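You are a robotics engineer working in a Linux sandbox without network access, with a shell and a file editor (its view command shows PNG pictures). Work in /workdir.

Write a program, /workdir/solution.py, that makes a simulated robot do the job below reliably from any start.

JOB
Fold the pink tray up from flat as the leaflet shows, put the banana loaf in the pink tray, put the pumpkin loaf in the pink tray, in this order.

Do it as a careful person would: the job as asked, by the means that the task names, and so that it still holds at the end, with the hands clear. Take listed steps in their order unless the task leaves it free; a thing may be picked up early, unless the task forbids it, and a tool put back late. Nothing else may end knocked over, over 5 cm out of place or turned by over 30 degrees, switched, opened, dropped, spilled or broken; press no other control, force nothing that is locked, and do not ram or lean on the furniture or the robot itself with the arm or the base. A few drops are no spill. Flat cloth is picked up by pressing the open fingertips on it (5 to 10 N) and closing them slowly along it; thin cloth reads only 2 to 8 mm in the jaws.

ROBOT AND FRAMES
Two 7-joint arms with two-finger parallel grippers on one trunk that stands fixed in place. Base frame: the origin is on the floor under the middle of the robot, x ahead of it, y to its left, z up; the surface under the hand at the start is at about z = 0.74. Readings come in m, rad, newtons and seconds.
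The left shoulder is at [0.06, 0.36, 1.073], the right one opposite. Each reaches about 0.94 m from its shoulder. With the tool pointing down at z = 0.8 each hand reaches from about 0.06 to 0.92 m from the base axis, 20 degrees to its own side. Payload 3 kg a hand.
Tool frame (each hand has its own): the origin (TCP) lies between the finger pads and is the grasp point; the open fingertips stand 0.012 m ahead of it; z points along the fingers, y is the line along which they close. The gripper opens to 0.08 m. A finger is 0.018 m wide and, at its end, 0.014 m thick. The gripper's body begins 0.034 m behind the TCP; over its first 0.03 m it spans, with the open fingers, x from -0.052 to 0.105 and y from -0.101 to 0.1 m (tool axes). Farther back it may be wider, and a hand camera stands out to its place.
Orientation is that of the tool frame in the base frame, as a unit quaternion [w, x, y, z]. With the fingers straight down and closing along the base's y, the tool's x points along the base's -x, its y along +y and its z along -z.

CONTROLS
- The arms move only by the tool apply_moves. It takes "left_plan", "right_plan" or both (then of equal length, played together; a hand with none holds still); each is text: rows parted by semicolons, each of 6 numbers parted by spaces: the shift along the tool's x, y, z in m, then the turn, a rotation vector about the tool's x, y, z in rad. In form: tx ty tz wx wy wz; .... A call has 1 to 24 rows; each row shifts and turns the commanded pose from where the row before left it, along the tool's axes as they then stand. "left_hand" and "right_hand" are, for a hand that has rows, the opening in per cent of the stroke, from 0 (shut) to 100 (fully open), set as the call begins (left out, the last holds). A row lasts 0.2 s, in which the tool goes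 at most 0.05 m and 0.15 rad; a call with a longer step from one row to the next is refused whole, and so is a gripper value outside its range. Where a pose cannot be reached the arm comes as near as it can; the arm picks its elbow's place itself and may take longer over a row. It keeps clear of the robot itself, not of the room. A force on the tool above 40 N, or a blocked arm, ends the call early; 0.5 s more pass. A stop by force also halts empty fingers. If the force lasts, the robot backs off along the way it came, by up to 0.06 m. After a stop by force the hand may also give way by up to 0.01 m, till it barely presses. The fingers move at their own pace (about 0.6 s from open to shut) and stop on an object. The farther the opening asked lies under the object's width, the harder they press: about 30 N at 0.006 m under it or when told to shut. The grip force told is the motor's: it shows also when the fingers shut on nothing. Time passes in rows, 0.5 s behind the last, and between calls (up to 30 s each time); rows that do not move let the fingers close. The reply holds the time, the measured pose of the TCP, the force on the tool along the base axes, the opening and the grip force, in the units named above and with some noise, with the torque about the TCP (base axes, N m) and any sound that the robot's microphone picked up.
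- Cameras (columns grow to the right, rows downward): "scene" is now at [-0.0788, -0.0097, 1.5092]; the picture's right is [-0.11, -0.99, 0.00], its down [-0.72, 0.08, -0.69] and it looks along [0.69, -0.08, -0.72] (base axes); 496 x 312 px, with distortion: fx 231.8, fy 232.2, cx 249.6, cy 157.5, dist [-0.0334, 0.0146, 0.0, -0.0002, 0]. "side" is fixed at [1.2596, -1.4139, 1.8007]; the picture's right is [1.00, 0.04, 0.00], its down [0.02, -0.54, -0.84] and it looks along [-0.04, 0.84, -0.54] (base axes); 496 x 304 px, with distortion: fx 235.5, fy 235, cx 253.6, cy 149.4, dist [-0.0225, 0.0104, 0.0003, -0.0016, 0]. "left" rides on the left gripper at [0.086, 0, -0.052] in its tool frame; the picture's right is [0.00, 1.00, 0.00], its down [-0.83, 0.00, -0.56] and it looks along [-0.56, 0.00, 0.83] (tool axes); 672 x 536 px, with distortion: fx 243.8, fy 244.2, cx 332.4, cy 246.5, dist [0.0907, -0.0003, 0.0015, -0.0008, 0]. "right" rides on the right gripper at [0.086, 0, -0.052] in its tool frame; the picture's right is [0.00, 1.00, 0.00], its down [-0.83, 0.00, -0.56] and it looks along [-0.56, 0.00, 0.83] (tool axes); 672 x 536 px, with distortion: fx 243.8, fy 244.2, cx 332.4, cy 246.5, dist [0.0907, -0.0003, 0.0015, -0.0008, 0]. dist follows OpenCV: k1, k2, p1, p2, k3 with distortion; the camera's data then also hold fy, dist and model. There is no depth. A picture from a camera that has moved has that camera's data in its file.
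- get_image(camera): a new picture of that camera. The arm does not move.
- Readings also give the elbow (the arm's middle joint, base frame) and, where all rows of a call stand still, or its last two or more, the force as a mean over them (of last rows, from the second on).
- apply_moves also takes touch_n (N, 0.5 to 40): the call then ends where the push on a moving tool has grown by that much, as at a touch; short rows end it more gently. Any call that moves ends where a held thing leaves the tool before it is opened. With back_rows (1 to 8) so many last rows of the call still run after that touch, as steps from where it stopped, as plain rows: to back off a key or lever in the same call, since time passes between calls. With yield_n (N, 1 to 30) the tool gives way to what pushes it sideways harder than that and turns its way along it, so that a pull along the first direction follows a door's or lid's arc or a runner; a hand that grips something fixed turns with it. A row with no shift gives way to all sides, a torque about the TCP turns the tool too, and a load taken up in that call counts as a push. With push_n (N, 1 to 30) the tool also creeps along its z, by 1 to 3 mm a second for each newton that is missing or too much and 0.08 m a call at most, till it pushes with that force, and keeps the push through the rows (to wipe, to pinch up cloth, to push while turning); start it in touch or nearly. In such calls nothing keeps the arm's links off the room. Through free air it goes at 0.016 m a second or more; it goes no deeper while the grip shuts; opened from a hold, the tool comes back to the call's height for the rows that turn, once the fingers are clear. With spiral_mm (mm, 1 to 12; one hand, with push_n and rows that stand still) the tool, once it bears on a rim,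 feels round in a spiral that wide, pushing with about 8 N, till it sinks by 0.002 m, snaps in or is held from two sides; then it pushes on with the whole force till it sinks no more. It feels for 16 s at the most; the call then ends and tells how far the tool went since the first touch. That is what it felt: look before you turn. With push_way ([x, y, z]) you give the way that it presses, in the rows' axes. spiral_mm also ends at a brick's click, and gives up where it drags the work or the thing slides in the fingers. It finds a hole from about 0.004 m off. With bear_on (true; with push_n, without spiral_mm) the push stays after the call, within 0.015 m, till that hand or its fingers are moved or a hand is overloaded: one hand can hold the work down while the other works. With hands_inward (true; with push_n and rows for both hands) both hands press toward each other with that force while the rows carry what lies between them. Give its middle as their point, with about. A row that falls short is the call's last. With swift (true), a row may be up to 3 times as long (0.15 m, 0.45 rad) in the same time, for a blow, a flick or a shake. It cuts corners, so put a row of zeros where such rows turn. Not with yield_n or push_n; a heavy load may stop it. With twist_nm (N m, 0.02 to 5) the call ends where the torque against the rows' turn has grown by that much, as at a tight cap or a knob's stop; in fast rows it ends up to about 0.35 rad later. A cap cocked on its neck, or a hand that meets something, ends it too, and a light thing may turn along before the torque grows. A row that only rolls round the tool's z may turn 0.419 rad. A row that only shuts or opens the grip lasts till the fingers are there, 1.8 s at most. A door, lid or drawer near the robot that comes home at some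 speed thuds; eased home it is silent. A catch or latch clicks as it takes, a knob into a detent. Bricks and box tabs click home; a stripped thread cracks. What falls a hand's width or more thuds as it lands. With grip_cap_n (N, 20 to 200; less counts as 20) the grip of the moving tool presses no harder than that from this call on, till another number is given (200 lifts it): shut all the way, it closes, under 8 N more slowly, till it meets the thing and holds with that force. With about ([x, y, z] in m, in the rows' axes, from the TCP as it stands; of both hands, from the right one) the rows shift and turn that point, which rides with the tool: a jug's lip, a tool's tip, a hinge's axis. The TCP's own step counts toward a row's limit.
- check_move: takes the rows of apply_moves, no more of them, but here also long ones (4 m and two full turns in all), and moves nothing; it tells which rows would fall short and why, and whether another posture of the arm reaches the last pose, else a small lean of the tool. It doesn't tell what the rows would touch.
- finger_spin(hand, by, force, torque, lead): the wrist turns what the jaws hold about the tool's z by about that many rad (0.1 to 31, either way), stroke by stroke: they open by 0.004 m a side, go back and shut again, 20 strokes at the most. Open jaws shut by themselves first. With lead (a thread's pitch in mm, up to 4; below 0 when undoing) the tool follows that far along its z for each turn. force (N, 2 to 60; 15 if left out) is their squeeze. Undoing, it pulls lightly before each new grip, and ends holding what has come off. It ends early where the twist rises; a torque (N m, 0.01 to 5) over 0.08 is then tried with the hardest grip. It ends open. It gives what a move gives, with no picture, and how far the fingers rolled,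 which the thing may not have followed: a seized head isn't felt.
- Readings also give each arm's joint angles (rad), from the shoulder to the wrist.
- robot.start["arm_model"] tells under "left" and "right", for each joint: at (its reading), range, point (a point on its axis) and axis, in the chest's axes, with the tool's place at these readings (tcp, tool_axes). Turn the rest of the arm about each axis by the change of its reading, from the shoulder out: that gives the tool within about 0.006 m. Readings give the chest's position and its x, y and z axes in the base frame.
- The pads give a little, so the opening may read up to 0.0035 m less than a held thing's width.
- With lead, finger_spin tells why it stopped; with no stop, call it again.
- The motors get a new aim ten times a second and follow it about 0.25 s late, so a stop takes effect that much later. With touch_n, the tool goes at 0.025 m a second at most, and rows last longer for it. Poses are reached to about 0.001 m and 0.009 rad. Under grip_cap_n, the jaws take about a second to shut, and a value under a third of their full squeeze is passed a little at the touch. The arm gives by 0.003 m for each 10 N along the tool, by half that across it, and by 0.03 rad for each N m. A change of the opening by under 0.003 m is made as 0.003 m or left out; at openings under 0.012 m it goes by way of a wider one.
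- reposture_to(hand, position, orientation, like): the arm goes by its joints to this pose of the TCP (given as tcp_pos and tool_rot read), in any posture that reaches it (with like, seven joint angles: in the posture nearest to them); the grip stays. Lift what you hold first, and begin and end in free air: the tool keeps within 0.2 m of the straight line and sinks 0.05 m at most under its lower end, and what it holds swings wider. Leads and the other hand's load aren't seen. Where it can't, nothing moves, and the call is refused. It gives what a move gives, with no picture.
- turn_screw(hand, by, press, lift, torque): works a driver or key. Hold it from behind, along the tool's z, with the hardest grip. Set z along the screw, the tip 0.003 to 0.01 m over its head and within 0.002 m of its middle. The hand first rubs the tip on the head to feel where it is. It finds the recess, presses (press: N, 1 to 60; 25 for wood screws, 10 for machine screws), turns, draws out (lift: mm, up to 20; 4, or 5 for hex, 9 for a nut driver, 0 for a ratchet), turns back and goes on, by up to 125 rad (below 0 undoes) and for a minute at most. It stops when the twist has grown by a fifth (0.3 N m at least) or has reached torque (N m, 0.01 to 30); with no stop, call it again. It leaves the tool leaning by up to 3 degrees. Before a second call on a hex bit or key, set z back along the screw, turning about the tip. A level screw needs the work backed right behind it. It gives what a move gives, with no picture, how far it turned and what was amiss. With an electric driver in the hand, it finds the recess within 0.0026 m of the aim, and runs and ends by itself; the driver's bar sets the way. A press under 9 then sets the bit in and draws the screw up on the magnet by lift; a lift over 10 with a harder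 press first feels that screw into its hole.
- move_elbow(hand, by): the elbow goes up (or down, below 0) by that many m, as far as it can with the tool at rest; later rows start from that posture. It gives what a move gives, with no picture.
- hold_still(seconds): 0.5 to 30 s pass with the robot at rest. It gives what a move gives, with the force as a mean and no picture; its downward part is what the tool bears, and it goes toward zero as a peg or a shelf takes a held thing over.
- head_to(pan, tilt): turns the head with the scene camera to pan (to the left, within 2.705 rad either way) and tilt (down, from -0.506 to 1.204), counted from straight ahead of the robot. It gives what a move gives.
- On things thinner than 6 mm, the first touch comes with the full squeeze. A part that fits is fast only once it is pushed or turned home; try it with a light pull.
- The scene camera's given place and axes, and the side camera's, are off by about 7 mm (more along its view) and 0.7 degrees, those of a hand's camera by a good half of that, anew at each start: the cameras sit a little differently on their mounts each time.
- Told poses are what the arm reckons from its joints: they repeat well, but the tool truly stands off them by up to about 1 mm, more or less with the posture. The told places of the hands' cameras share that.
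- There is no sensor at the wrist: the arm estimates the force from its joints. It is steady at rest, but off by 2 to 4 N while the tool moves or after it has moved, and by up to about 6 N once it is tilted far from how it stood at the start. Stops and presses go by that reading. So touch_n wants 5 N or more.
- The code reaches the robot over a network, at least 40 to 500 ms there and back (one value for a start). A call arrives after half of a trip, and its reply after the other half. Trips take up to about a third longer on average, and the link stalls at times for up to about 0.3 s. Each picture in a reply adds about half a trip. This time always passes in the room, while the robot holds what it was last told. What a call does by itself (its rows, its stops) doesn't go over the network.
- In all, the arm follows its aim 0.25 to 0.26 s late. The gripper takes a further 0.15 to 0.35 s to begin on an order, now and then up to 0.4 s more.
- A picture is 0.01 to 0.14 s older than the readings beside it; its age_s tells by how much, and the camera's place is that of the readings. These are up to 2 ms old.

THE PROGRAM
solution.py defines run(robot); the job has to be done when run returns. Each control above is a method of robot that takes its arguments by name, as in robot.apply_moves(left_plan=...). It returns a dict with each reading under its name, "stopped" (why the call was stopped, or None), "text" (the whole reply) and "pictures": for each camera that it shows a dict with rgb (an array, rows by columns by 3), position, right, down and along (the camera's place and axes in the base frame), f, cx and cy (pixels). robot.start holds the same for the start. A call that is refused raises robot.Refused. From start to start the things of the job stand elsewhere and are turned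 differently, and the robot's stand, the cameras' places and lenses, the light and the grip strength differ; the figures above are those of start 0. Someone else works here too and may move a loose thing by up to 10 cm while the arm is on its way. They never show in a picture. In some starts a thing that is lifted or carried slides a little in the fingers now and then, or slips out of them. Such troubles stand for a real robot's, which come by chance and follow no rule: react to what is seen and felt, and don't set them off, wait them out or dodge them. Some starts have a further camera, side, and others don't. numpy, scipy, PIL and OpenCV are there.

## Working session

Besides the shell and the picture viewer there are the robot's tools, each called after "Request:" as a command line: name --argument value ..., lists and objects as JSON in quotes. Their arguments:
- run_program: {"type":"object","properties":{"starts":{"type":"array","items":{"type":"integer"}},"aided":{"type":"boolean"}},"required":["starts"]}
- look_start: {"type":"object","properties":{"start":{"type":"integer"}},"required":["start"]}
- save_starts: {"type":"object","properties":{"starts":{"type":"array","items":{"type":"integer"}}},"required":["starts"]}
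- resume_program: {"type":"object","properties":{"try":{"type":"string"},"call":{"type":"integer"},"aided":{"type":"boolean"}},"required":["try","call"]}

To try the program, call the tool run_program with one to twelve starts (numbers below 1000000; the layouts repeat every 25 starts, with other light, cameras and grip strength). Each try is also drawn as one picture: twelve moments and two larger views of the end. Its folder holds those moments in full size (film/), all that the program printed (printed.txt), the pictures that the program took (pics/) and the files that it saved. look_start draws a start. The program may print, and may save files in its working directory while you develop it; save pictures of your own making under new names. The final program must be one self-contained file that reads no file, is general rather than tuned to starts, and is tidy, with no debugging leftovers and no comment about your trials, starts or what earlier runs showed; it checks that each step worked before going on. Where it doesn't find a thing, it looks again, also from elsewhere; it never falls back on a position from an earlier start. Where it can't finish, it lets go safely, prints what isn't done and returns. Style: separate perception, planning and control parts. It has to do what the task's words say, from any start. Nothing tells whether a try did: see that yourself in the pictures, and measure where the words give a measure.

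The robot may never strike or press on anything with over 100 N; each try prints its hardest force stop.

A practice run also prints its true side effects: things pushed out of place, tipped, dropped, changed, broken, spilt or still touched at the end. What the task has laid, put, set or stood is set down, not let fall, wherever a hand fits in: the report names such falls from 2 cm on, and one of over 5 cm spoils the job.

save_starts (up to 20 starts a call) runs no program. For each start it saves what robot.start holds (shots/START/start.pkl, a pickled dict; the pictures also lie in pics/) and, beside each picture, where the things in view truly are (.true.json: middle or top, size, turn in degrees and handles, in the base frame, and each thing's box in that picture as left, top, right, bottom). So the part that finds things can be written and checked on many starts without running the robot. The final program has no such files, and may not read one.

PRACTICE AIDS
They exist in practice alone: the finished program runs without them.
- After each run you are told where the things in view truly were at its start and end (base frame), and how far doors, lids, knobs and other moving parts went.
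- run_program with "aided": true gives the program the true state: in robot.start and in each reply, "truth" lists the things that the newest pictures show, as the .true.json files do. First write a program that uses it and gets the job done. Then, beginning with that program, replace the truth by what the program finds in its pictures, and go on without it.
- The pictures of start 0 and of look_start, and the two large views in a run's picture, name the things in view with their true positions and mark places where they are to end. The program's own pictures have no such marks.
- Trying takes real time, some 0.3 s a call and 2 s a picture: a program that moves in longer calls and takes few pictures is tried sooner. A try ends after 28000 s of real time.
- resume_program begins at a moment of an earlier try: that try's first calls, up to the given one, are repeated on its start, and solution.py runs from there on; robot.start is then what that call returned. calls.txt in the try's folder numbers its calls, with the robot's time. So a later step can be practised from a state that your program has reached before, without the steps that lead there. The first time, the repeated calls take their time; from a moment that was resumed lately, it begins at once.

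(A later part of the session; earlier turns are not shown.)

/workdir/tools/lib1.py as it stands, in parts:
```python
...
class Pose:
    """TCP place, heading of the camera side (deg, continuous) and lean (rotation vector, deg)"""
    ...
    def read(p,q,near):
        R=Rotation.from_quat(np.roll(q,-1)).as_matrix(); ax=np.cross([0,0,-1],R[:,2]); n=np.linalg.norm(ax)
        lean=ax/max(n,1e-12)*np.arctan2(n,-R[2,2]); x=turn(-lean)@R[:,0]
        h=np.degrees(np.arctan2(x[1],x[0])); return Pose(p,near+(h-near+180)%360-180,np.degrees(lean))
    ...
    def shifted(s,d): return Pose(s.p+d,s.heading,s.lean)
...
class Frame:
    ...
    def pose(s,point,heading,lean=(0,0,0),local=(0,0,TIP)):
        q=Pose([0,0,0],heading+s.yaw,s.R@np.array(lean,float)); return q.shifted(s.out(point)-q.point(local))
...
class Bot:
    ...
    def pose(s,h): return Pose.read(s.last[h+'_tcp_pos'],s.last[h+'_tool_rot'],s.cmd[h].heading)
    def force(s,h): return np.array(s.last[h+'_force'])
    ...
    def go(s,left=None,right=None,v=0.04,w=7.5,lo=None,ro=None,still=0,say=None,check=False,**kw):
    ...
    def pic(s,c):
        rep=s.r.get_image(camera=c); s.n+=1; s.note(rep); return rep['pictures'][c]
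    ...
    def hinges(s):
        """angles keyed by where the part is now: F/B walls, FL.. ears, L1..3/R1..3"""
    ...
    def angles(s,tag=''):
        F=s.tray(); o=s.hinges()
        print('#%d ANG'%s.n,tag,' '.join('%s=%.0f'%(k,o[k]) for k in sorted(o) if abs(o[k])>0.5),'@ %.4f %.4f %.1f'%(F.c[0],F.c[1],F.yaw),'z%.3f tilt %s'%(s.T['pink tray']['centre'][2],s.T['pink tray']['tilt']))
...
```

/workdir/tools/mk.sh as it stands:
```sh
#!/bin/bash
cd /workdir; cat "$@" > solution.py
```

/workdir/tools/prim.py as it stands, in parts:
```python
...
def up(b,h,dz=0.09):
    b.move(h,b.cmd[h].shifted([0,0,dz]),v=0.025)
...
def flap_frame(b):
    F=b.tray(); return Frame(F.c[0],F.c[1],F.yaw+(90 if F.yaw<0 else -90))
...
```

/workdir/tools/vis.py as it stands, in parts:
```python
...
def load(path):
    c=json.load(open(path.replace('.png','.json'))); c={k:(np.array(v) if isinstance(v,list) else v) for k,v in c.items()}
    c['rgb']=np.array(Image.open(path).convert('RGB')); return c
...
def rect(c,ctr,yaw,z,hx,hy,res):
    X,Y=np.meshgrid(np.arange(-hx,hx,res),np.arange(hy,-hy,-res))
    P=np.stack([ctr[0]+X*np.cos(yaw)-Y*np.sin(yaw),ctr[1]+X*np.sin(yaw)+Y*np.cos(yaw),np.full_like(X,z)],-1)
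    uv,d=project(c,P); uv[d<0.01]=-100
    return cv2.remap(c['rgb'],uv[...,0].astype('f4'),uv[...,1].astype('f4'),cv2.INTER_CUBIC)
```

View /workdir/runs/024_start0/pics/254_right.png

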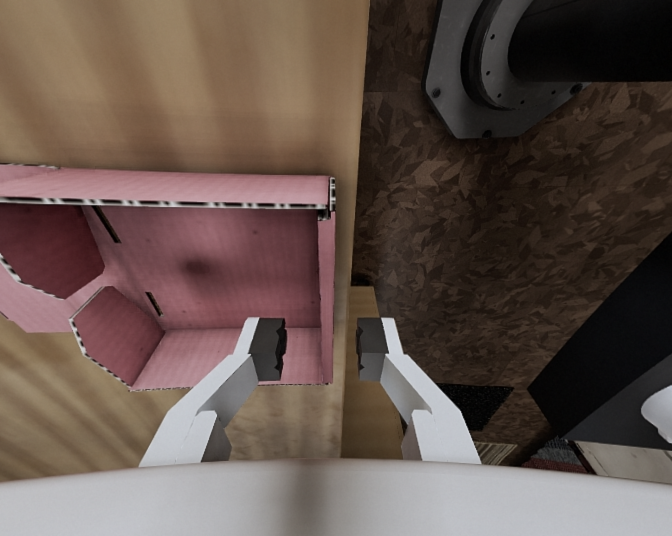

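View /workdir/runs/024_start0/pics/240_left.png

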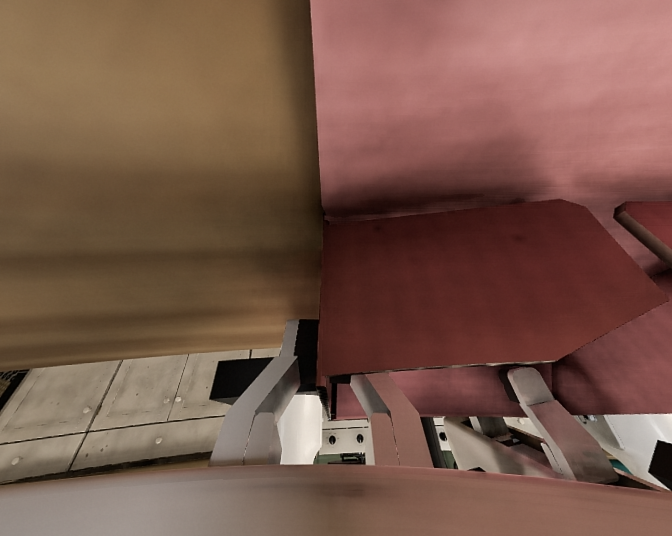

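```bash
cd /workdir && cat runs/024_start0/printed.txt | cut -c1-260 | tail -60; tail -5 runs/024_start0/calls.txt | cut -c1-300; ls runs | tail -5; nproc; free -g
```

```text
#7 pinch t=261.8 l p=[0.6188 0.2701 0.7808] err=[0.8 1.1 0.4] F=[ 0.4 -0.3 -0.2] op=0.0029/30 
#9 ANG under B=82 BL=82 BR=77 F=87 FL=81 FR=85 @ 0.5740 0.1880 -90.0 z0.742 tilt 0
#11 ANG scoop B=78 BL=82 BR=88 F=88 FL=81 FR=89 R1=84 R2=7 R3=6 @ 0.5740 0.1880 -89.0 z0.743 tilt 1
#13 ANG scooped B=78 BL=82 BR=77 F=87 FL=81 FR=85 R1=39 R2=1 R3=1 @ 0.5730 0.1880 -90.0 z0.742 tilt 0
#17 ANG 0 F=[-2.2 -1.9  1. ] H=[ 2.8  1.9 -0.4] B=78 BL=82 BR=77 F=87 FL=81 FR=85 R1=40 R2=1 R3=1 @ 0.5740 0.1880 -89.0 z0.742 tilt 0
#19 ANG 1 F=[ 0.7  0.  -2. ] H=[ 1.6  0.6 -0.7] B=77 BL=82 BR=78 F=87 FL=81 FR=86 R1=52 R2=2 R3=1 @ 0.5730 0.1880 -89.0 z0.742 tilt 0
#21 ANG 2 F=[-1.2  0.4 -1.7] H=[ 1.9  1.4 -0.9] B=77 BL=82 BR=82 F=87 FL=81 FR=87 R1=63 R2=3 R3=2 @ 0.5730 0.1880 -89.0 z0.742 tilt 0
#23 ANG 3 F=[-0.3 -0.4 -1.4] H=[ 2.3  0.8 -0.4] B=77 BL=82 BR=86 F=87 FL=81 FR=88 R1=77 R2=4 R3=3 @ 0.5740 0.1880 -89.0 z0.742 tilt 0
#25 ANG 4 F=[-2.4 -1.5 -1.9] H=[ 4.1  1.3 -0.2] B=77 BL=82 BR=91 F=87 FL=81 FR=90 R1=90 R2=10 R3=8 @ 0.5750 0.1880 -89.0 z0.742 tilt 0
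#27 ANG 5 F=[-2.5 -1.2  1. ] H=[ 2.8  1.9 -0.3] B=77 BL=82 BR=94 F=87 FL=81 FR=91 R1=91 R2=35 R3=13 @ 0.5750 0.1880 -89.0 z0.742 tilt 0
#30 ANG 6 F=[-2.  -1.4  3.3] H=[2.8 1.3 0. ] B=80 BL=82 BR=96 F=87 FL=81 FR=91 R1=91 R2=61 R3=13 @ 0.5740 0.1870 -89.0 z0.742 tilt 0
#32 ANG 7 F=[-0.7 -0.3  2.3] H=[ 3.1  1.5 -0.1] B=85 BL=82 BR=94 F=87 FL=81 FR=91 R1=90 R2=89 R3=11 @ 0.5740 0.1880 -89.0 z0.742 tilt 0
#35 ANG 8 F=[ 1.5 -1.   3.9] H=[ 2.5  1.  -0.1] B=87 BL=82 BR=93 F=87 FL=81 FR=91 R1=90 R2=99 R3=19 @ 0.5740 0.1870 -89.0 z0.742 tilt 0
#37 ANG 9 F=[ 1.5 -0.5  0.9] H=[1.2 0.  0.2] B=87 BL=82 BR=92 F=87 FL=81 FR=90 R1=90 R2=99 R3=36 @ 0.5730 0.1880 -90.0 z0.742 tilt 0
#42 ANG free B=87 BL=82 BR=90 F=87 FL=81 FR=90 R1=90 R2=99 R3=34 @ 0.5700 0.1870 -90.0 z0.741 tilt 0
#44 down t=292.1 r p=[0.4979 0.1429 0.769 ] err=[-1.1 -0.1  1. ] F=[-0.3 -0.7  1.6] op=0.0405/1 
#44 ANG down B=87 BL=90 BR=80 F=87 FL=90 FR=82 L1=90 L2=99 L3=41 @ 0.5630 0.1870 89.0 z0.741 tilt 0
#45 close t=294.1 r p=[0.4961 0.1428 0.7685] err=[-0.6 -0.2  0.5] F=[-0.5 -1.  -0.7] op=0.0275/3 
#45 ANG close B=87 BL=82 BR=90 F=87 FL=80 FR=90 R1=90 R2=99 R3=55 @ 0.5670 0.1880 -90.0 z0.741 tilt 0
#46 close t=296.0 r p=[0.494  0.1424 0.769 ] err=[-0.3 -0.6  1. ] F=[-0.3 -1.8  0.9] op=0.0216/15 
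#46 ANG close B=86 BL=82 BR=90 F=85 FL=80 FR=90 R1=89 R2=91 R3=71 @ 0.5680 0.1880 -90.0 z0.742 tilt 0
#47 close t=297.9 r p=[0.4915 0.143  0.7692] err=[-0.8 -0.   1.2] F=[-0.8 -1.2  2.2] op=0.0152/16 
#47 ANG close B=86 BL=82 BR=90 F=84 FL=80 FR=90 R1=90 R2=73 R3=97 @ 0.5680 0.1880 -90.0 z0.741 tilt 0
#48 close t=300.0 r p=[0.4917 0.1426 0.7691] err=[-0.6 -0.4  1.1] F=[-0.9 -2.8  4. ] op=0.0092/30 
#48 ANG close B=86 BL=82 BR=90 F=84 FL=80 FR=90 R1=90 R2=71 R3=109 @ 0.5720 0.1880 -90.0 z0.742 tilt 0
#50 ANG flap B=86 BL=82 BR=90 F=84 FL=80 FR=90 R1=90 R2=70 R3=109 @ 0.5710 0.1880 -90.0 z0.741 tilt 0
212 297.9 s apply_moves
213 300.0 s apply_moves
214 302.0 s apply_moves
215 303.4 s apply_moves
216 303.4 s get_image
020_start0
021_start0
022_start0
023_start0
024_start0
2
               total        used        free      shared  buff/cache   available
Mem:               3           0           3           0           0           3
Swap:              0           0           0
```

```bash
cd /workdir && cat > tools/e7.py <<'E'
def main(robot):
    b=Bot(robot)
    for h,n in(('left',40),('right',270)): b.cmd[h]=Pose.read(b.last[h+'_tcp_pos'],b.last[h+'_tool_rot'],n)
    print(list(robot.start.keys()))
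    r=b.go(right=b.cmd['right'],ro=0,still=3); print([l for l in r['text'].split('\n') if not l.startswith(('left_','right_'))]); print({k:v for k,v in r.items() if k not in('text','truth') and not k.startswith(('left_','right_'))}); b.angles('shut')
    for n,t in b.T.items():
        if 'tray' in n and ('right' in n or n=='pink tray'): print(t)
    b.go(right=b.cmd['right'],ro=0.03,still=2); up(b,'right',0.08)
    F=flap_frame(b)
    b.go(right=F.pose([-0.08,0,0.075],270),ro=0,still=2)
    r=b.go(right=F.pose([-0.08,0,0.045],270),v=0.002,touch_n=6,say='touch'); print([l for l in r['text'].split('\n') if not l.startswith(('left_','right_'))]); b.angles('touch')
    for i in range(4):
        r=b.go(right=b.cmd['right'].shifted([0,0,-0.003]),v=0.002,still=2,say='press'); b.angles('press')
    up(b,'right',0.06); b.angles('after')
    b.go(right=Pose([0.45,-0.15,0.95],200))
    b.go(left=F.pose([-0.02,0.0,0.07],0),lo=0.08,check=True); b.pic('left')
E
tools/mk.sh tools/lib1.py tools/prim.py tools/e7.py
```

```text
(no output)
```

Request:
resume_program --try "024_start0" --call 212 --aided true

```text
start 0: the program ran to its end; ended at 320 s after 14 calls; force stops 0; side effects: none; picture: runs/025_start0/film.png
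truly, at the start (base frame, m): pink tray middle [0.682, 0.131, 0.741], turned -91.0 degrees; banana loaf middle [0.662, -0.221, 0.771], turned 102.0 degrees; pink tray inside top [0.686, 0.131, 0.743], turned -91.0 degrees; pumpkin loaf middle [0.572, -0.239, 0.771], turned 102.0 degrees; loaf board middle [0.617, -0.23, 0.744], turned 102.0 degrees; pink tray left front ear middle [0.58, 0.248, 0.741], turned to 0.0 degrees (shut 90.0, open 0.0); pink tray left outer wall middle [0.684, 0.241, 0.741], turned to 0.0 degrees (shut 90.0, open 0.0); pink tray left wall top middle [0.684, 0.271, 0.741], turned to 0.0 degrees (shut 90.0, open 0.0); pink tray left inner wall middle [0.685, 0.3, 0.741], turned to 0.0 degrees (shut 90.0, open 0.0); pink tray front wall middle [0.577, 0.132, 0.741], turned to 0.0 degrees (shut 90.0, open 0.0); pink tray left back ear middle [0.788, 0.245, 0.741], turned to 0.0 degrees (shut 90.0, open 0.0); pink tray right front ear middle [0.577, 0.017, 0.741], turned to 0.0 degrees (shut 90.0, open 0.0); pink tray back wall middle [0.788, 0.129, 0.741], turned to -0.0 degrees (shut 90.0, open 0.0); pink tray right inner wall middle [0.68, -0.038, 0.741], turned to 0.0 degrees (shut 90.0, open 0.0); pink tray right outer wall middle [0.681, 0.021, 0.741], turned to 0.0 degrees (shut 90.0, open 0.0); pink tray right wall top middle [0.681, -0.009, 0.741], turned to 0.0 degrees (shut 90.0, open 0.0)
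truly, at the end (base frame, m): pink tray middle [0.57, 0.188, 0.742], turned 180.0 degrees; banana loaf middle [0.662, -0.221, 0.771], turned 102.0 degrees; pink tray inside top [0.57, 0.184, 0.743], turned 180.0 degrees; pumpkin loaf middle [0.572, -0.239, 0.771], turned 102.0 degrees; pink tray right wall top middle [0.49, 0.188, 0.796], turned to 70.0 degrees (shut 90.0, open 0.0); pink tray right inner wall middle [0.494, 0.188, 0.771], turned to 108.2 degrees (shut 90.0, open 0.0); pink tray right outer wall middle [0.487, 0.188, 0.768], turned to 89.7 degrees (shut 90.0, open 0.0); pink tray right front ear middle [0.49, 0.234, 0.77], turned to 89.6 degrees (shut 90.0, open 0.0); pink tray right back ear middle [0.49, 0.143, 0.769], turned to 89.6 degrees (shut 90.0, open 0.0); pink tray back wall middle [0.57, 0.107, 0.768], turned to 86.0 degrees (shut 90.0, open 0.0); pink tray front wall middle [0.571, 0.269, 0.768], turned to 84.4 degrees (shut 90.0, open 0.0); pink tray left back ear middle [0.655, 0.142, 0.769], turned to 81.8 degrees (shut 90.0, open 0.0); pink tray left front ear middle [0.656, 0.234, 0.77], turned to 80.2 degrees (shut 90.0, open 0.0); pink tray left outer wall middle [0.68, 0.188, 0.742], turned to -0.0 degrees (shut 90.0, open 0.0); pink tray left wall top middle [0.71, 0.188, 0.742], turned to -0.2 degrees (shut 90.0, open 0.0); pink tray left inner wall middle [0.74, 0.188, 0.742], turned to 0.2 degrees (shut 90.0, open 0.0)
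truly, parts that move: pink tray left front ear turns from 90 (shut) to 0 (open) degrees: 0 at the start, 0 to 80.7 on the way, 80.2 at the end; pink tray left outer wall turns from 90 (shut) to 0 (open) degrees: 0 at the start, 0 to 0.5 on the way, -0 at the end; pink tray left wall top turns from 90 (shut) to 0 (open) degrees: 0 at the start, -0.2 to 0 on the way, -0.2 at the end; pink tray left inner wall turns from 90 (shut) to 0 (open) degrees: 0 at the start, 0 to 0.2 on the way, 0.2 at the end; pink tray front wall turns from 90 (shut) to 0 (open) degrees: 0 at the start, 0 to 87.5 on the way, 84.4 at the end; pink tray left back ear turns from 90 (shut) to 0 (open) degrees: 0 at the start, 0 to 82.3 on the way, 81.8 at the end; pink tray right front ear turns from 90 (shut) to 0 (open) degrees: 0 at the start, 0 to 90.9 on the way, 89.6 at the end; pink tray back wall turns from 90 (shut) to 0 (open) degrees: -0 at the start, -0 to 86.7 on the way, 86 at the end
ght back ear', 'centre': [0.492, 0.143, 0.769], 'handles': [[0.491, 0.174, 0.767]], 'moves': 'turns', 'axis': [0.0, 0.07, -1.0], 'pivot': [0.492, 0.107, 0.769], 'now': 89.7, 'shut_open': [90.0, 0.0]}
{'name': 'pink tray right inner wall', 'centre': [0.495, 0.188, 0.771], 'handles': [[0.495, 0.188, 0.752]], 'moves': 'turns', 'axis': [0.0, 1.0, 0.0], 'pivot': [0.495, 0.188, 0.797], 'now': 108.7, 'shut_open': [90.0, 0.0]}
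{'name': 'pink tray right outer wall', 'centre': [0.488, 0.188, 0.768], 'moves': 'turns', 'axis': [0.0, 1.0, 0.0], 'pivot': [0.488, 0.188, 0.742], 'now': 89.9, 'shut_open': [90.0, 0.0]}
{'name': 'pink tray right wall top', 'centre': [0.492, 0.188, 0.796], 'moves': 'turns', 'axis': [0.0, 1.0, 0.0], 'pivot': [0.488, 0.188, 0.795], 'now': 71.4, 'shut_open': [90.0, 0.0]}
{'name': 'pink tray right front ear', 'centre': [0.492, 0.234, 0.77], 'handles': [[0.491, 0.202, 0.769]], 'moves': 'turns', 'axis': [0.0, 0.1, 1.0], 'pivot': [0.492, 0.269, 0.769], 'now': 89.7, 'shut_open': [90.0, 0.0]}
#5 touch t=307.4 r p=[0.4924 0.1876 0.8107] err=[0. 0. 0.] F=[ 0.5 -0.6 -0.6] op=0.0000/22 
['time_s: 307.4', "right joints allow a turn about the tool's z of: [3.142, -3.491]", 'chest position: [-0.0001, -0.0001, 1.0731]', 'chest axes: [[1.0, 0.0, 0.0], [0.0, 1.0, 0.0], [0.0, 0.0, 1.0]]', 'head pan, tilt: [-0.113, 0.81]', "stopped in row 10 (right hand): the force on the tool changed by as much as was asked; the commanded pose now lies on the row's line, as far along as the tool got"]
#5 ANG touch B=86 BL=82 BR=90 F=84 FL=80 FR=90 R1=90 R2=70 R3=109 @ 0.5710 0.1880 -90.0 z0.741 tilt 0
#6 press t=308.8 r p=[0.4925 0.1876 0.8103] err=[0.1 0.  2.6] F=[ 1.2 -2.3  4.6] op=0.0000/22 
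#6 ANG press B=86 BL=82 BR=90 F=84 FL=80 FR=90 R1=90 R2=70 R3=109 @ 0.5710 0.1880 -90.0 z0.742 tilt 0
#7 press t=310.1 r p=[0.4927 0.1878 0.8102] err=[0.3 0.2 5.5] F=[ 1.1 -1.3  9.6] op=0.0000/22 
#7 ANG press B=86 BL=82 BR=90 F=84 FL=80 FR=90 R1=90 R2=70 R3=108 @ 0.5710 0.1880 -90.0 z0.742 tilt 0
#8 press t=311.5 r p=[0.4929 0.1879 0.81  ] err=[0.5 0.3 8.3] F=[ 0.5 -2.6 13.6] op=0.0000/23 
#8 ANG press B=86 BL=82 BR=90 F=84 FL=80 FR=90 R1=90 R2=70 R3=108 @ 0.5710 0.1880 -90.0 z0.741 tilt 0
#9 press t=312.9 r p=[0.4929 0.1879 0.8099] err=[ 0.5  0.3 11.2] F=[-1.7 -7.3 20.9] op=0.0000/23 
#9 ANG press B=86 BL=82 BR=90 F=84 FL=80 FR=90 R1=90 R2=70 R3=108 @ 0.5710 0.1880 -90.0 z0.741 tilt 0
#10 ANG after B=86 BL=82 BR=90 F=84 FL=80 FR=90 R1=90 R2=70 R3=108 @ 0.5700 0.1880 -90.0 z0.742 tilt 0
```

```bash
cd /workdir && head -12 runs/025_start0/printed.txt | cut -c1-700; ls runs/025_start0/pics
```

```text
['stopped', 'text', 'time_s', 'left_tcp_pos', 'left_tool_rot', 'left_force', 'left_mean force', 'left_moment', 'left_opening', 'left_finger_force', 'left_joint angles', 'left_elbow', 'right_tcp_pos', 'right_tool_rot', 'right_force', 'right_mean force', 'right_moment', 'right_opening', 'right_finger_force', 'right_joint angles', 'right_elbow', "right joints allow a turn about the tool's z of", 'chest position', 'chest axes', 'head pan, tilt', 'truth', 'pictures', 'arm_model']
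['time_s: 300.0', "right joints allow a turn about the tool's z of: [3.316, -3.491]", 'chest position: [-0.0002, -0.0001, 1.0731]', 'chest axes: [[1.0, 0.0, 0.0001], [0.0, 1.0, 0.0], [-0.0001, 0.0, 1.0]]', 'head pan, tilt: [-0.113, 0.81]']
{'stopped': None, 'time_s': 300.0, "right joints allow a turn about the tool's z of": [3.316, -3.491], 'chest position': [-0.0002, -0.0001, 1.0731], 'chest axes': [[1.0, 0.0, 0.0001], [0.0, 1.0, 0.0], [-0.0001, 0.0, 1.0]], 'head pan, tilt': [-0.113, 0.81], 'pictures': {}}
#1 ANG shut B=86 BL=82 BR=90 F=84 FL=80 FR=90 R1=90 R2=71 R3=109 @ 0.5720 0.1880 -90.0 z0.742 tilt 0
{'name': 'pink tray', 'centre': [0.572, 0.188, 0.742], 'size': [0.166, 0.158, 0.003], 'yaw': -180.0, 'tilt': 0, 'foot_top_z': [0.74, 0.743]}
{'name': 'pink tray right back ear', 'centre': [0.492, 0.143, 0.769], 'handles': [[0.491, 0.174, 0.767]], 'moves': 'turns', 'axis': [0.0, 0.07, -1.0], 'pivot': [0.492, 0.107, 0.769], 'now': 89.7, 'shut_open': [90.0, 0.0]}
{'name': 'pink tray right inner wall', 'centre': [0.495, 0.188, 0.771], 'handles': [[0.495, 0.188, 0.752]], 'moves': 'turns', 'axis': [0.0, 1.0, 0.0], 'pivot': [0.495, 0.188, 0.797], 'now': 108.7, 'shut_open': [90.0, 0.0]}
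{'name': 'pink tray right outer wall', 'centre': [0.488, 0.188, 0.768], 'moves': 'turns', 'axis': [0.0, 1.0, 0.0], 'pivot': [0.488, 0.188, 0.742], 'now': 89.9, 'shut_open': [90.0, 0.0]}
{'name': 'pink tray right wall top', 'centre': [0.492, 0.188, 0.796], 'moves': 'turns', 'axis': [0.0, 1.0, 0.0], 'pivot': [0.488, 0.188, 0.795], 'now': 71.4, 'shut_open': [90.0, 0.0]}
{'name': 'pink tray right front ear', 'centre': [0.492, 0.234, 0.77], 'handles': [[0.491, 0.202, 0.769]], 'moves': 'turns', 'axis': [0.0, 0.1, 1.0], 'pivot': [0.492, 0.269, 0.769], 'now': 89.7, 'shut_open': [90.0, 0.0]}
#5 touch t=307.4 r p=[0.4924 0.1876 0.8107] err=[0. 0. 0.] F=[ 0.5 -0.6 -0.6] op=0.0000/22 
['time_s: 307.4', "right joints allow a turn about the tool's z of: [3.142, -3.491]", 'chest position: [-0.0001, -0.0001, 1.0731]', 'chest axes: [[1.0, 0.0, 0.0], [0.0, 1.0, 0.0], [0.0, 0.0, 1.0]]', 'head pan, tilt: [-0.113, 0.81]', "stopped in row 10 (right hand): the force on the tool changed by as much as was asked; the commanded pose now lies on the row's line, as far along as the tool got"]
266_left.json
266_left.png
```

View /workdir/runs/025_start0/pics/266_left.png

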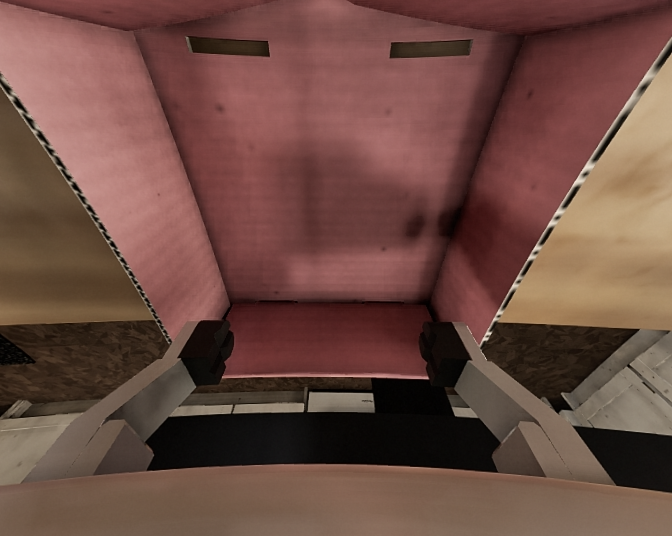

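```bash
cd /workdir && python3 -c "
import pickle
s=pickle.load(open('shots/0/start.pkl','rb'))
print(s.keys())
"; python3 - <<'E'
import json
t=json.load(open('/workdir/shots/0/pics/000_scene.true.json'))
print(type(t))
for x in (t if isinstance(t,list) else t['things']): print(x)
if isinstance(t,dict): print({k:v for k,v in t.items() if k!='things'})
E
```

```text
dict_keys(['stopped', 'text', 'time_s', 'left_tcp_pos', 'left_tool_rot', 'left_force', 'left_moment', 'left_opening', 'left_finger_force', 'left_joint angles', 'left_elbow', 'right_tcp_pos', 'right_tool_rot', 'right_force', 'right_moment', 'right_opening', 'right_finger_force', 'right_joint angles', 'right_elbow', 'chest position', 'chest axes', 'head pan, tilt', 'pictures', 'arm_model'])
<class 'dict'>
{'name': 'pink tray', 'centre': [0.682, 0.131, 0.741], 'size': [0.166, 0.158, 0.003], 'yaw': -91.0, 'tilt': 0, 'foot_top_z': [0.74, 0.743], 'box': [179, 139, 218, 167]}
{'name': 'banana loaf', 'centre': [0.662, -0.221, 0.771], 'size': [0.112, 0.054, 0.046], 'yaw': 102.0, 'tilt': 0, 'foot_top_z': [0.748, 0.794], 'box': [262, 136, 288, 153]}
{'name': 'pink tray inside', 'top': [0.686, 0.131, 0.743], 'size': [0.122, 0.131], 'yaw': -91.0}
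{'name': 'pumpkin loaf', 'centre': [0.572, -0.239, 0.771], 'size': [0.112, 0.054, 0.046], 'yaw': 102.0, 'tilt': 0, 'foot_top_z': [0.748, 0.794], 'box': [270, 149, 298, 168]}
{'name': 'loaf board', 'centre': [0.617, -0.23, 0.744], 'size': [0.17, 0.19, 0.008], 'yaw': 102.0, 'tilt': 0, 'foot_top_z': [0.74, 0.748], 'box': [255, 138, 304, 175]}
{'name': 'pink tray left front ear', 'centre': [0.58, 0.248, 0.741], 'handles': [[0.584, 0.279, 0.741]], 'moves': 'turns', 'axis': [1.0, -0.01, 0.0], 'pivot': [0.577, 0.212, 0.741], 'now': 0.0, 'shut_open': [90.0, 0.0], 'box': [162, 166, 180, 176]}
{'name': 'pink tray left outer wall', 'centre': [0.684, 0.241, 0.741], 'moves': 'turns', 'axis': [1.0, -0.01, 0.0], 'pivot': [0.684, 0.214, 0.741], 'now': 0.0, 'shut_open': [90.0, 0.0], 'box': [167, 141, 183, 167]}
{'name': 'pink tray left wall top', 'centre': [0.684, 0.271, 0.741], 'moves': 'turns', 'axis': [1.0, -0.01, 0.0], 'pivot': [0.684, 0.267, 0.741], 'now': 0.0, 'shut_open': [90.0, 0.0], 'box': [166, 143, 171, 167]}
{'name': 'pink tray left inner wall', 'centre': [0.685, 0.3, 0.741], 'handles': [[0.685, 0.318, 0.741]], 'moves': 'turns', 'axis': [1.0, -0.01, 0.0], 'pivot': [0.684, 0.274, 0.741], 'now': 0.0, 'shut_open': [90.0, 0.0], 'box': [154, 143, 170, 167]}
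{'name': 'pink tray front wall', 'centre': [0.577, 0.132, 0.741], 'moves': 'turns', 'axis': [0.01, 1.0, 0.0], 'pivot': [0.604, 0.132, 0.741], 'now': 0.0, 'shut_open': [90.0, 0.0], 'box': [179, 163, 217, 176]}
{'name': 'pink tray left back ear', 'centre': [0.788, 0.245, 0.741], 'handles': [[0.785, 0.276, 0.741]], 'moves': 'turns', 'axis': [1.0, -0.01, 0.0], 'pivot': [0.79, 0.209, 0.741], 'now': 0.0, 'shut_open': [90.0, 0.0], 'box': [168, 135, 184, 142]}
{'name': 'pink tray right front ear', 'centre': [0.577, 0.017, 0.741], 'handles': [[0.58, -0.015, 0.741]], 'moves': 'turns', 'axis': [-1.0, 0.01, 0.0], 'pivot': [0.575, 0.052, 0.741], 'now': 0.0, 'shut_open': [90.0, 0.0], 'box': [217, 162, 234, 172]}
{'name': 'pink tray back wall', 'centre': [0.788, 0.129, 0.741], 'moves': 'turns', 'axis': [-0.01, -1.0, 0.0], 'pivot': [0.761, 0.13, 0.741], 'now': -0.0, 'shut_open': [90.0, 0.0], 'box': [183, 132, 216, 141]}
{'name': 'pink tray right inner wall', 'centre': [0.68, -0.038, 0.741], 'handles': [[0.68, -0.057, 0.741]], 'moves': 'turns', 'axis': [-1.0, 0.01, 0.0], 'pivot': [0.681, -0.012, 0.741], 'now': 0.0, 'shut_open': [90.0, 0.0], 'box': [229, 138, 243, 162]}
{'name': 'pink tray right outer wall', 'centre': [0.681, 0.021, 0.741], 'moves': 'turns', 'axis': [-1.0, 0.01, 0.0], 'pivot': [0.681, 0.047, 0.741], 'now': 0.0, 'shut_open': [90.0, 0.0], 'box': [217, 138, 230, 163]}
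{'name': 'pink tray right wall top', 'centre': [0.681, -0.009, 0.741], 'moves': 'turns', 'axis': [-1.0, 0.01, 0.0], 'pivot': [0.681, -0.006, 0.741], 'now': 0.0, 'shut_open': [90.0, 0.0], 'box': [228, 139, 231, 162]}
{'time_s': 0.0}
```

```bash
cd /workdir && cat tools/vis.py tools/v1.py; ls runs/*/pics/*_left.png runs/*/pics/*_right.png | head -40; python3 - <<'E'
import cv2
im=cv2.imread('/workdir/runs/025_start0/pics/266_left.png')
c=im[280:330,215:445]
c=cv2.resize(c,None,fx=5,fy=5,interpolation=cv2.INTER_CUBIC)
c=cv2.convertScaleAbs(c,alpha=2.0)
cv2.imwrite('/tmp/z.png',c)
E
```

```text
import numpy as np, cv2, json
from PIL import Image
def load(path):
    c=json.load(open(path.replace('.png','.json'))); c={k:(np.array(v) if isinstance(v,list) else v) for k,v in c.items()}
    c['rgb']=np.array(Image.open(path).convert('RGB')); return c
def project(c,P):
    d=np.asarray(P,float)-c['position']; z=d@c['along']; x=d@c['right']/z; y=d@c['down']/z
    k1,k2,p1,p2,k3=c['dist']; r=x*x+y*y; g=1+k1*r+k2*r*r+k3*r**3
    return np.stack([c['cx']+c['f']*(x*g+2*p1*x*y+p2*(r+2*x*x)), c['cy']+c['fy']*(y*g+p1*(r+2*y*y)+2*p2*x*y)],-1),z
def rect(c,ctr,yaw,z,hx,hy,res):
    X,Y=np.meshgrid(np.arange(-hx,hx,res),np.arange(hy,-hy,-res))
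    P=np.stack([ctr[0]+X*np.cos(yaw)-Y*np.sin(yaw),ctr[1]+X*np.sin(yaw)+Y*np.cos(yaw),np.full_like(X,z)],-1)
    uv,d=project(c,P); uv[d<0.01]=-100
    return cv2.remap(c['rgb'],uv[...,0].astype('f4'),uv[...,1].astype('f4'),cv2.INTER_CUBIC)
import sys; sys.path.insert(0,'/workdir/tools')
from vis import *
ims=[]
for i,c in ((0,'left'),(0,'scene'),(5,'scene'),(8,'scene'),(2,'scene'),(10,'left')):
    cam=load(f'/workdir/shots/{i}/pics/000_{c}.png')
    im=rect(cam,(0.7,0.0),-np.pi/2,0.74,0.65,0.4,0.0025)
    for x in(0.4,0.5,0.6,0.8,0.9): 
        r=int((1.1-x)/0.0025); cv2.line(im,(0,r),(15,r),(0,255,0),1); cv2.putText(im,str(x),(16,r+4),0,0.35,(0,255,0))
    ims.append(im)
Image.fromarray(np.vstack([np.hstack(ims[0:2]),np.hstack(ims[2:4]),np.hstack(ims[4:6])])).save('/workdir/tmp/a.png')
cam=load('/workdir/shots/0/pics/000_left.png')
xs=np.arange(0.44,0.52,0.002); uv,_=project(cam,np.c_[xs,np.full_like(xs,0.2),np.full_like(xs,0.74)])
print([(round(x,3),int(cam['rgb'][int(v),int(u),0])) for x,(u,v) in zip(xs,uv) if v>=0])
runs/002_start0/pics/000_left.png
runs/002_start0/pics/000_right.png
runs/002_start0/pics/002_left.png
runs/002_start0/pics/004_left.png
runs/002_start0/pics/015_left.png
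runs/002_start0/pics/024_right.png
runs/002_start0/pics/026_right.png
runs/003_start0/pics/000_left.png
runs/003_start0/pics/000_right.png
runs/003_start0/pics/010_right.png
runs/003_start0/pics/018_right.png
runs/004_start0/pics/000_left.png
runs/004_start0/pics/000_right.png
runs/004_start0/pics/012_right.png
runs/004_start0/pics/021_right.png
runs/005_start0/pics/000_left.png
runs/005_start0/pics/000_right.png
runs/005_start0/pics/017_right.png
runs/006_start0/pics/000_left.png
runs/006_start0/pics/000_right.png
runs/006_start0/pics/018_right.png
runs/007_start0/pics/000_left.png
runs/007_start0/pics/000_right.png
runs/008_start0/pics/000_left.png
runs/008_start0/pics/000_right.png
runs/008_start0/pics/028_right.png
runs/009_start0/pics/031_right.png
runs/009_start0/pics/070_right.png
runs/010_start0/pics/032_right.png
runs/011_start0/pics/072_right.png
runs/012_start0/pics/000_left.png
runs/012_start0/pics/000_right.png
runs/013_start0/pics/000_left.png
runs/013_start0/pics/000_right.png
runs/014_start0/pics/000_left.png
runs/014_start0/pics/000_right.png
runs/015_start0/pics/000_left.png
runs/015_start0/pics/000_right.png
runs/016_start0/pics/000_left.png
runs/016_start0/pics/000_right.png
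```

View /tmp/z.png

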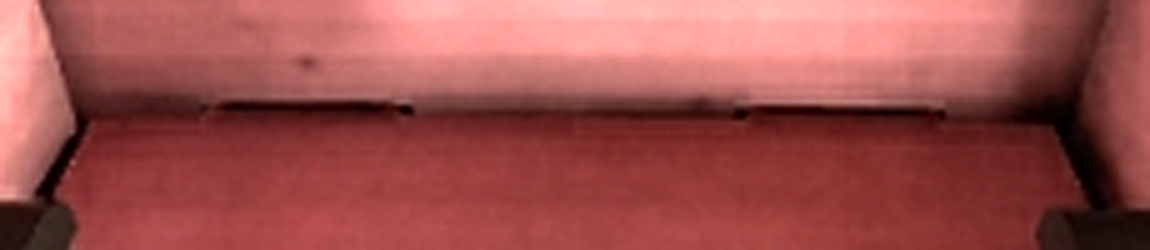

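```bash
cd /workdir && python3 - <<'E'
import sys; sys.path.insert(0,'tools')
from vis import *
for n in ('000_left','002_left','004_left'):
    c=load(f'runs/002_start0/pics/{n}.png'); print(n,c['position'],c['along'],{k:v for k,v in c.items() if k not in('rgb','position','along')})
c=load('runs/002_start0/pics/002_left.png')
im=rect(c,(0.6822,0.1307),np.radians(-90.8),0.743,0.22,0.15,0.0004)
Image.fromarray(im).save('/tmp/z.png')
E
```

```text
000_left [0.516  0.237  1.1032] [ 5.638e-01  8.000e-04 -8.259e-01] {'right': array([-8.e-04,  1.e+00,  4.e-04]), 'down': array([8.259e-01, 4.000e-04, 5.638e-01]), 'f': 243.8, 'cx': 332.4, 'cy': 246.5, 'fy': 244.2, 'dist': array([ 0.0907, -0.0003,  0.0015, -0.0008,  0.    ]), 'model': 'radial', 'age_s': 0.051}
002_left [0.5767 0.1802 1.0008] [ 0.563   0.0017 -0.8265] {'right': array([-0.0011,  1.    ,  0.0014]), 'down': array([8.265e-01, 1.000e-04, 5.630e-01]), 'f': 243.8, 'cx': 332.4, 'cy': 246.5, 'fy': 244.2, 'dist': array([ 0.0907, -0.0003,  0.0015, -0.0008,  0.    ]), 'model': 'radial', 'age_s': 0.035}
004_left [0.6859 0.1393 0.9898] [ 0.1818  0.0034 -0.9833] {'right': array([0.0024, 1.    , 0.0039]), 'down': array([ 0.9833, -0.0031,  0.1818]), 'f': 243.8, 'cx': 332.4, 'cy': 246.5, 'fy': 244.2, 'dist': array([ 0.0907, -0.0003,  0.0015, -0.0008,  0.    ]), 'model': 'radial', 'age_s': 0.045}
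```

View /tmp/z.png

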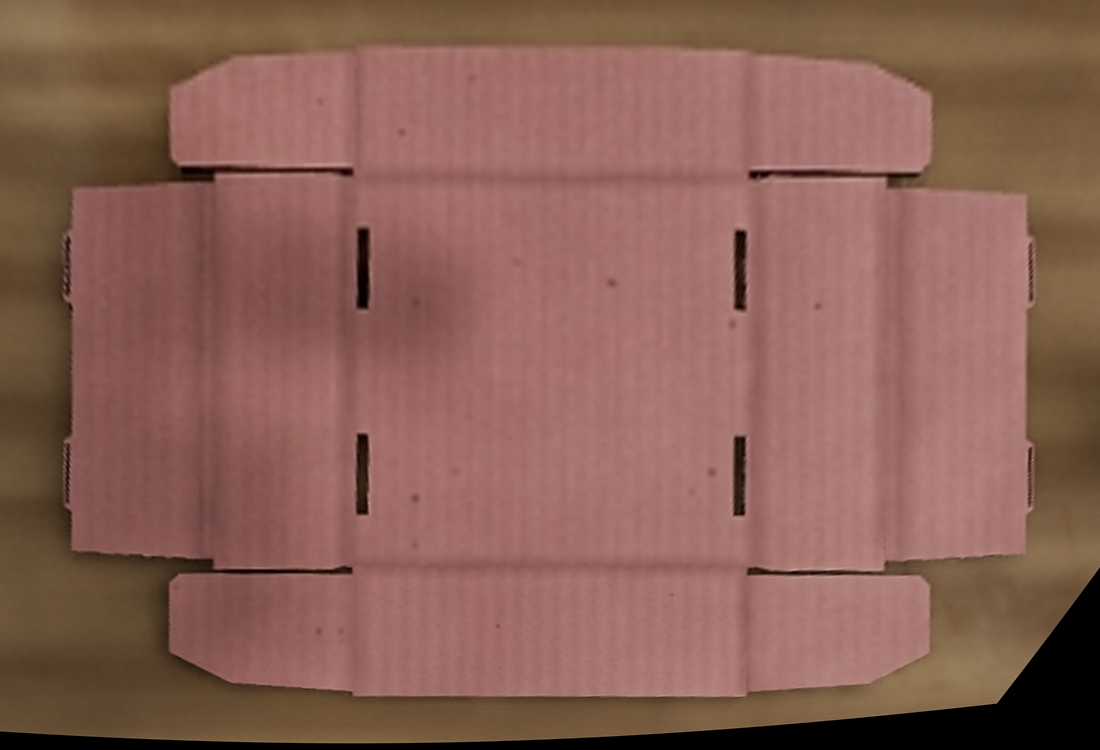

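```bash
cd /workdir && cat > tools/e7.py <<'E'
def fine(b,tag):
    o=b.hinges(); print('   ',tag,{k:o[k] for k in o if k[0] in 'LR' and abs(o[k])>5},'op %.4f/%.0f'%(b.last['right_opening'],b.last['right_finger_force']),b.force('right').round(1),[ (k,v) for k,v in b.last.items() if 'sound' in k or 'hear' in k])
def main(robot):
    b=Bot(robot)
    for h,n in(('left',40),('right',270)): b.cmd[h]=Pose.read(b.last[h+'_tcp_pos'],b.last[h+'_tool_rot'],n)
    b.go(right=b.cmd['right'],ro=0.009,still=8); fine(b,'ease 9')
    b.go(right=b.cmd['right'],ro=0.0,still=4); fine(b,'shut')
    for i in range(5):
        b.go(right=b.cmd['right'].shifted([0,0,-0.002]),v=0.001,still=2); fine(b,'down')
    b.go(right=b.cmd['right'].shifted([0,0,0.008]),v=0.002,still=2); fine(b,'back')
    b.go(right=b.cmd['right'],ro=0.03,still=2); fine(b,'open'); up(b,'right',0.08); b.angles('after')
E
tools/mk.sh tools/lib1.py tools/prim.py tools/e7.py
```

```text
(no output)
```

Request:
resume_program --try "024_start0" --call 213 --aided true

```text
start 0: the program ran to its end; ended at 317 s after 10 calls; force stops 0; side effects: none; picture: runs/026_start0/film.png
truly, at the start (base frame, m): pink tray middle [0.682, 0.131, 0.741], turned -91.0 degrees; banana loaf middle [0.662, -0.221, 0.771], turned 102.0 degrees; pink tray inside top [0.686, 0.131, 0.743], turned -91.0 degrees; pumpkin loaf middle [0.572, -0.239, 0.771], turned 102.0 degrees; loaf board middle [0.617, -0.23, 0.744], turned 102.0 degrees; pink tray left front ear middle [0.58, 0.248, 0.741], turned to 0.0 degrees (shut 90.0, open 0.0); pink tray left outer wall middle [0.684, 0.241, 0.741], turned to 0.0 degrees (shut 90.0, open 0.0); pink tray left wall top middle [0.684, 0.271, 0.741], turned to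 0.0 degrees (shut 90.0, open 0.0); pink tray left inner wall middle [0.685, 0.3, 0.741], turned to 0.0 degrees (shut 90.0, open 0.0); pink tray front wall middle [0.577, 0.132, 0.741], turned to 0.0 degrees (shut 90.0, open 0.0); pink tray left back ear middle [0.788, 0.245, 0.741], turned to 0.0 degrees (shut 90.0, open 0.0); pink tray right front ear middle [0.577, 0.017, 0.741], turned to 0.0 degrees (shut 90.0, open 0.0); pink tray back wall middle [0.788, 0.129, 0.741], turned to -0.0 degrees (shut 90.0, open 0.0); pink tray right inner wall middle [0.68, -0.038, 0.741], turned to 0.0 degrees (shut 90.0, open 0.0); pink tray right outer wall middle [0.681, 0.021, 0.741], turned to 0.0 degrees (shut 90.0, open 0.0); pink tray right wall top middle [0.681, -0.009, 0.741], turned to 0.0 degrees (shut 90.0, open 0.0)
truly, at the end (base frame, m): pink tray middle [0.572, 0.188, 0.741], turned 180.0 degrees; banana loaf middle [0.662, -0.221, 0.771], turned 102.0 degrees; pink tray inside top [0.572, 0.184, 0.743], turned 180.0 degrees; pumpkin loaf middle [0.572, -0.239, 0.771], turned 102.0 degrees; pink tray right wall top middle [0.491, 0.188, 0.795], turned to 76.2 degrees (shut 90.0, open 0.0); pink tray right back ear middle [0.491, 0.143, 0.769], turned to 89.6 degrees (shut 90.0, open 0.0); pink tray right inner wall middle [0.495, 0.188, 0.77], turned to 102.8 degrees (shut 90.0, open 0.0); pink tray right outer wall middle [0.488, 0.188, 0.768], turned to 89.6 degrees (shut 90.0, open 0.0); pink tray back wall middle [0.571, 0.107, 0.768], turned to 86.0 degrees (shut 90.0, open 0.0); pink tray front wall middle [0.572, 0.27, 0.768], turned to 84.6 degrees (shut 90.0, open 0.0); pink tray left back ear middle [0.657, 0.143, 0.769], turned to 81.8 degrees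 (shut 90.0, open 0.0); pink tray left front ear middle [0.658, 0.235, 0.77], turned to 80.2 degrees (shut 90.0, open 0.0); pink tray left outer wall middle [0.682, 0.188, 0.742], turned to 0.1 degrees (shut 90.0, open 0.0); pink tray left wall top middle [0.711, 0.188, 0.742], turned to -0.2 degrees (shut 90.0, open 0.0); pink tray left inner wall middle [0.741, 0.188, 0.742], turned to 0.2 degrees (shut 90.0, open 0.0); loaf board middle [0.617, -0.23, 0.744], turned 102.0 degrees
truly, parts that move: pink tray left front ear turns from 90 (shut) to 0 (open) degrees: 0 at the start, 0 to 80.4 on the way, 80.2 at the end; pink tray left outer wall turns from 90 (shut) to 0 (open) degrees: 0 at the start, 0 to 0.3 on the way, 0.1 at the end; pink tray left wall top turns from 90 (shut) to 0 (open) degrees: 0 at the start, -0.2 to 0 on the way, -0.2 at the end; pink tray left inner wall turns from 90 (shut) to 0 (open) degrees: 0 at the start, 0 to 0.2 on the way, 0.2 at the end; pink tray front wall turns from 90 (shut) to 0 (open) degrees: 0 at the start, 0 to 84.6 on the way, 84.6 at the end; pink tray left back ear turns from 90 (shut) to 0 (open) degrees: 0 at the start, 0 to 82 on the way, 81.8 at the end; pink tray right front ear turns from 90 (shut) to 0 (open) degrees: 0 at the start, 0 to 0 on the way, 0 at the end; pink tray back wall turns from 90 (shut) to 0 (open) degrees: -0 at the start, -0 to 86.2 on the way, 86 at the end
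    ease 9 {'R1': 89.9, 'R3': 108.7, 'R2': 71.4} op 0.0092/30 [-0.6 -1.1 -1.1] []
    shut {'R1': 89.9, 'R3': 108.7, 'R2': 71.4} op 0.0092/30 [-0.8 -1.1 -1. ] []
    down {'R1': 89.9, 'R3': 108.7, 'R2': 71.4} op 0.0092/30 [-2.2 -3.2  5.5] []
    down {'R1': 89.9, 'R3': 108.6, 'R2': 71.5} op 0.0092/30 [-3.  -4.6  9.6] []
    down {'R1': 90.0, 'R3': 108.6, 'R2': 71.6} op 0.0092/30 [-3.4 -3.7 13.3] []
    down {'R1': 90.0, 'R3': 108.4, 'R2': 71.8} op 0.0092/30 [-4.4 -5.4 17.5] []
    down {'R1': 90.1, 'R3': 108.0, 'R2': 72.1} op 0.0093/30 [-4.8 -6.2 19.5] []
    back {'R1': 89.9, 'R3': 107.5, 'R2': 72.6} op 0.0093/30 [-0.8 -0.4  4.4] []
    open {'R1': 89.6, 'R3': 102.9, 'R2': 76.1} op 0.0302/0 [-0.9 -1.  -1.1] []
#10 ANG after B=86 BL=82 BR=90 F=85 FL=80 R1=90 R2=76 R3=103 @ 0.5720 0.1880 -90.0 z0.741 tilt 0
```

```bash
cd /workdir && tail -2 runs/026_start0/calls.txt; cat > tools/e7.py <<'E'
def fine(b,tag):
    o=b.hinges(); print('   ',tag,{k:o[k] for k in o if k[0] in 'LR' and abs(o[k])>5},'op %.4f/%.0f'%(b.last['right_opening'],b.last['right_finger_force']),b.force('right').round(1),'z %.4f'%b.pose('right').p[2],[ (k,v) for k,v in b.last.items() if 'sound' in k or 'hear' in k])
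def main(robot):
    b=Bot(robot)
    for h,n in(('left',40),('right',270)): b.cmd[h]=Pose.read(b.last[h+'_tcp_pos'],b.last[h+'_tool_rot'],n)
    F=flap_frame(b)
    b.go(right=F.pose([-0.08,0,0.075],270),ro=0,still=2)
    r=b.go(right=F.pose([-0.08,0,0.045],270),v=0.002,touch_n=6); fine(b,'touch')
    for i in range(5):
        r=b.go(right=b.cmd['right'].shifted([0,0,-0.003]),v=0.002,still=2); fine(b,'press')
    up(b,'right',0.06); fine(b,'after')
E
tools/mk.sh tools/lib1.py tools/prim.py tools/e7.py
```

```text
222 315.1 s apply_moves
223 316.5 s apply_moves
```

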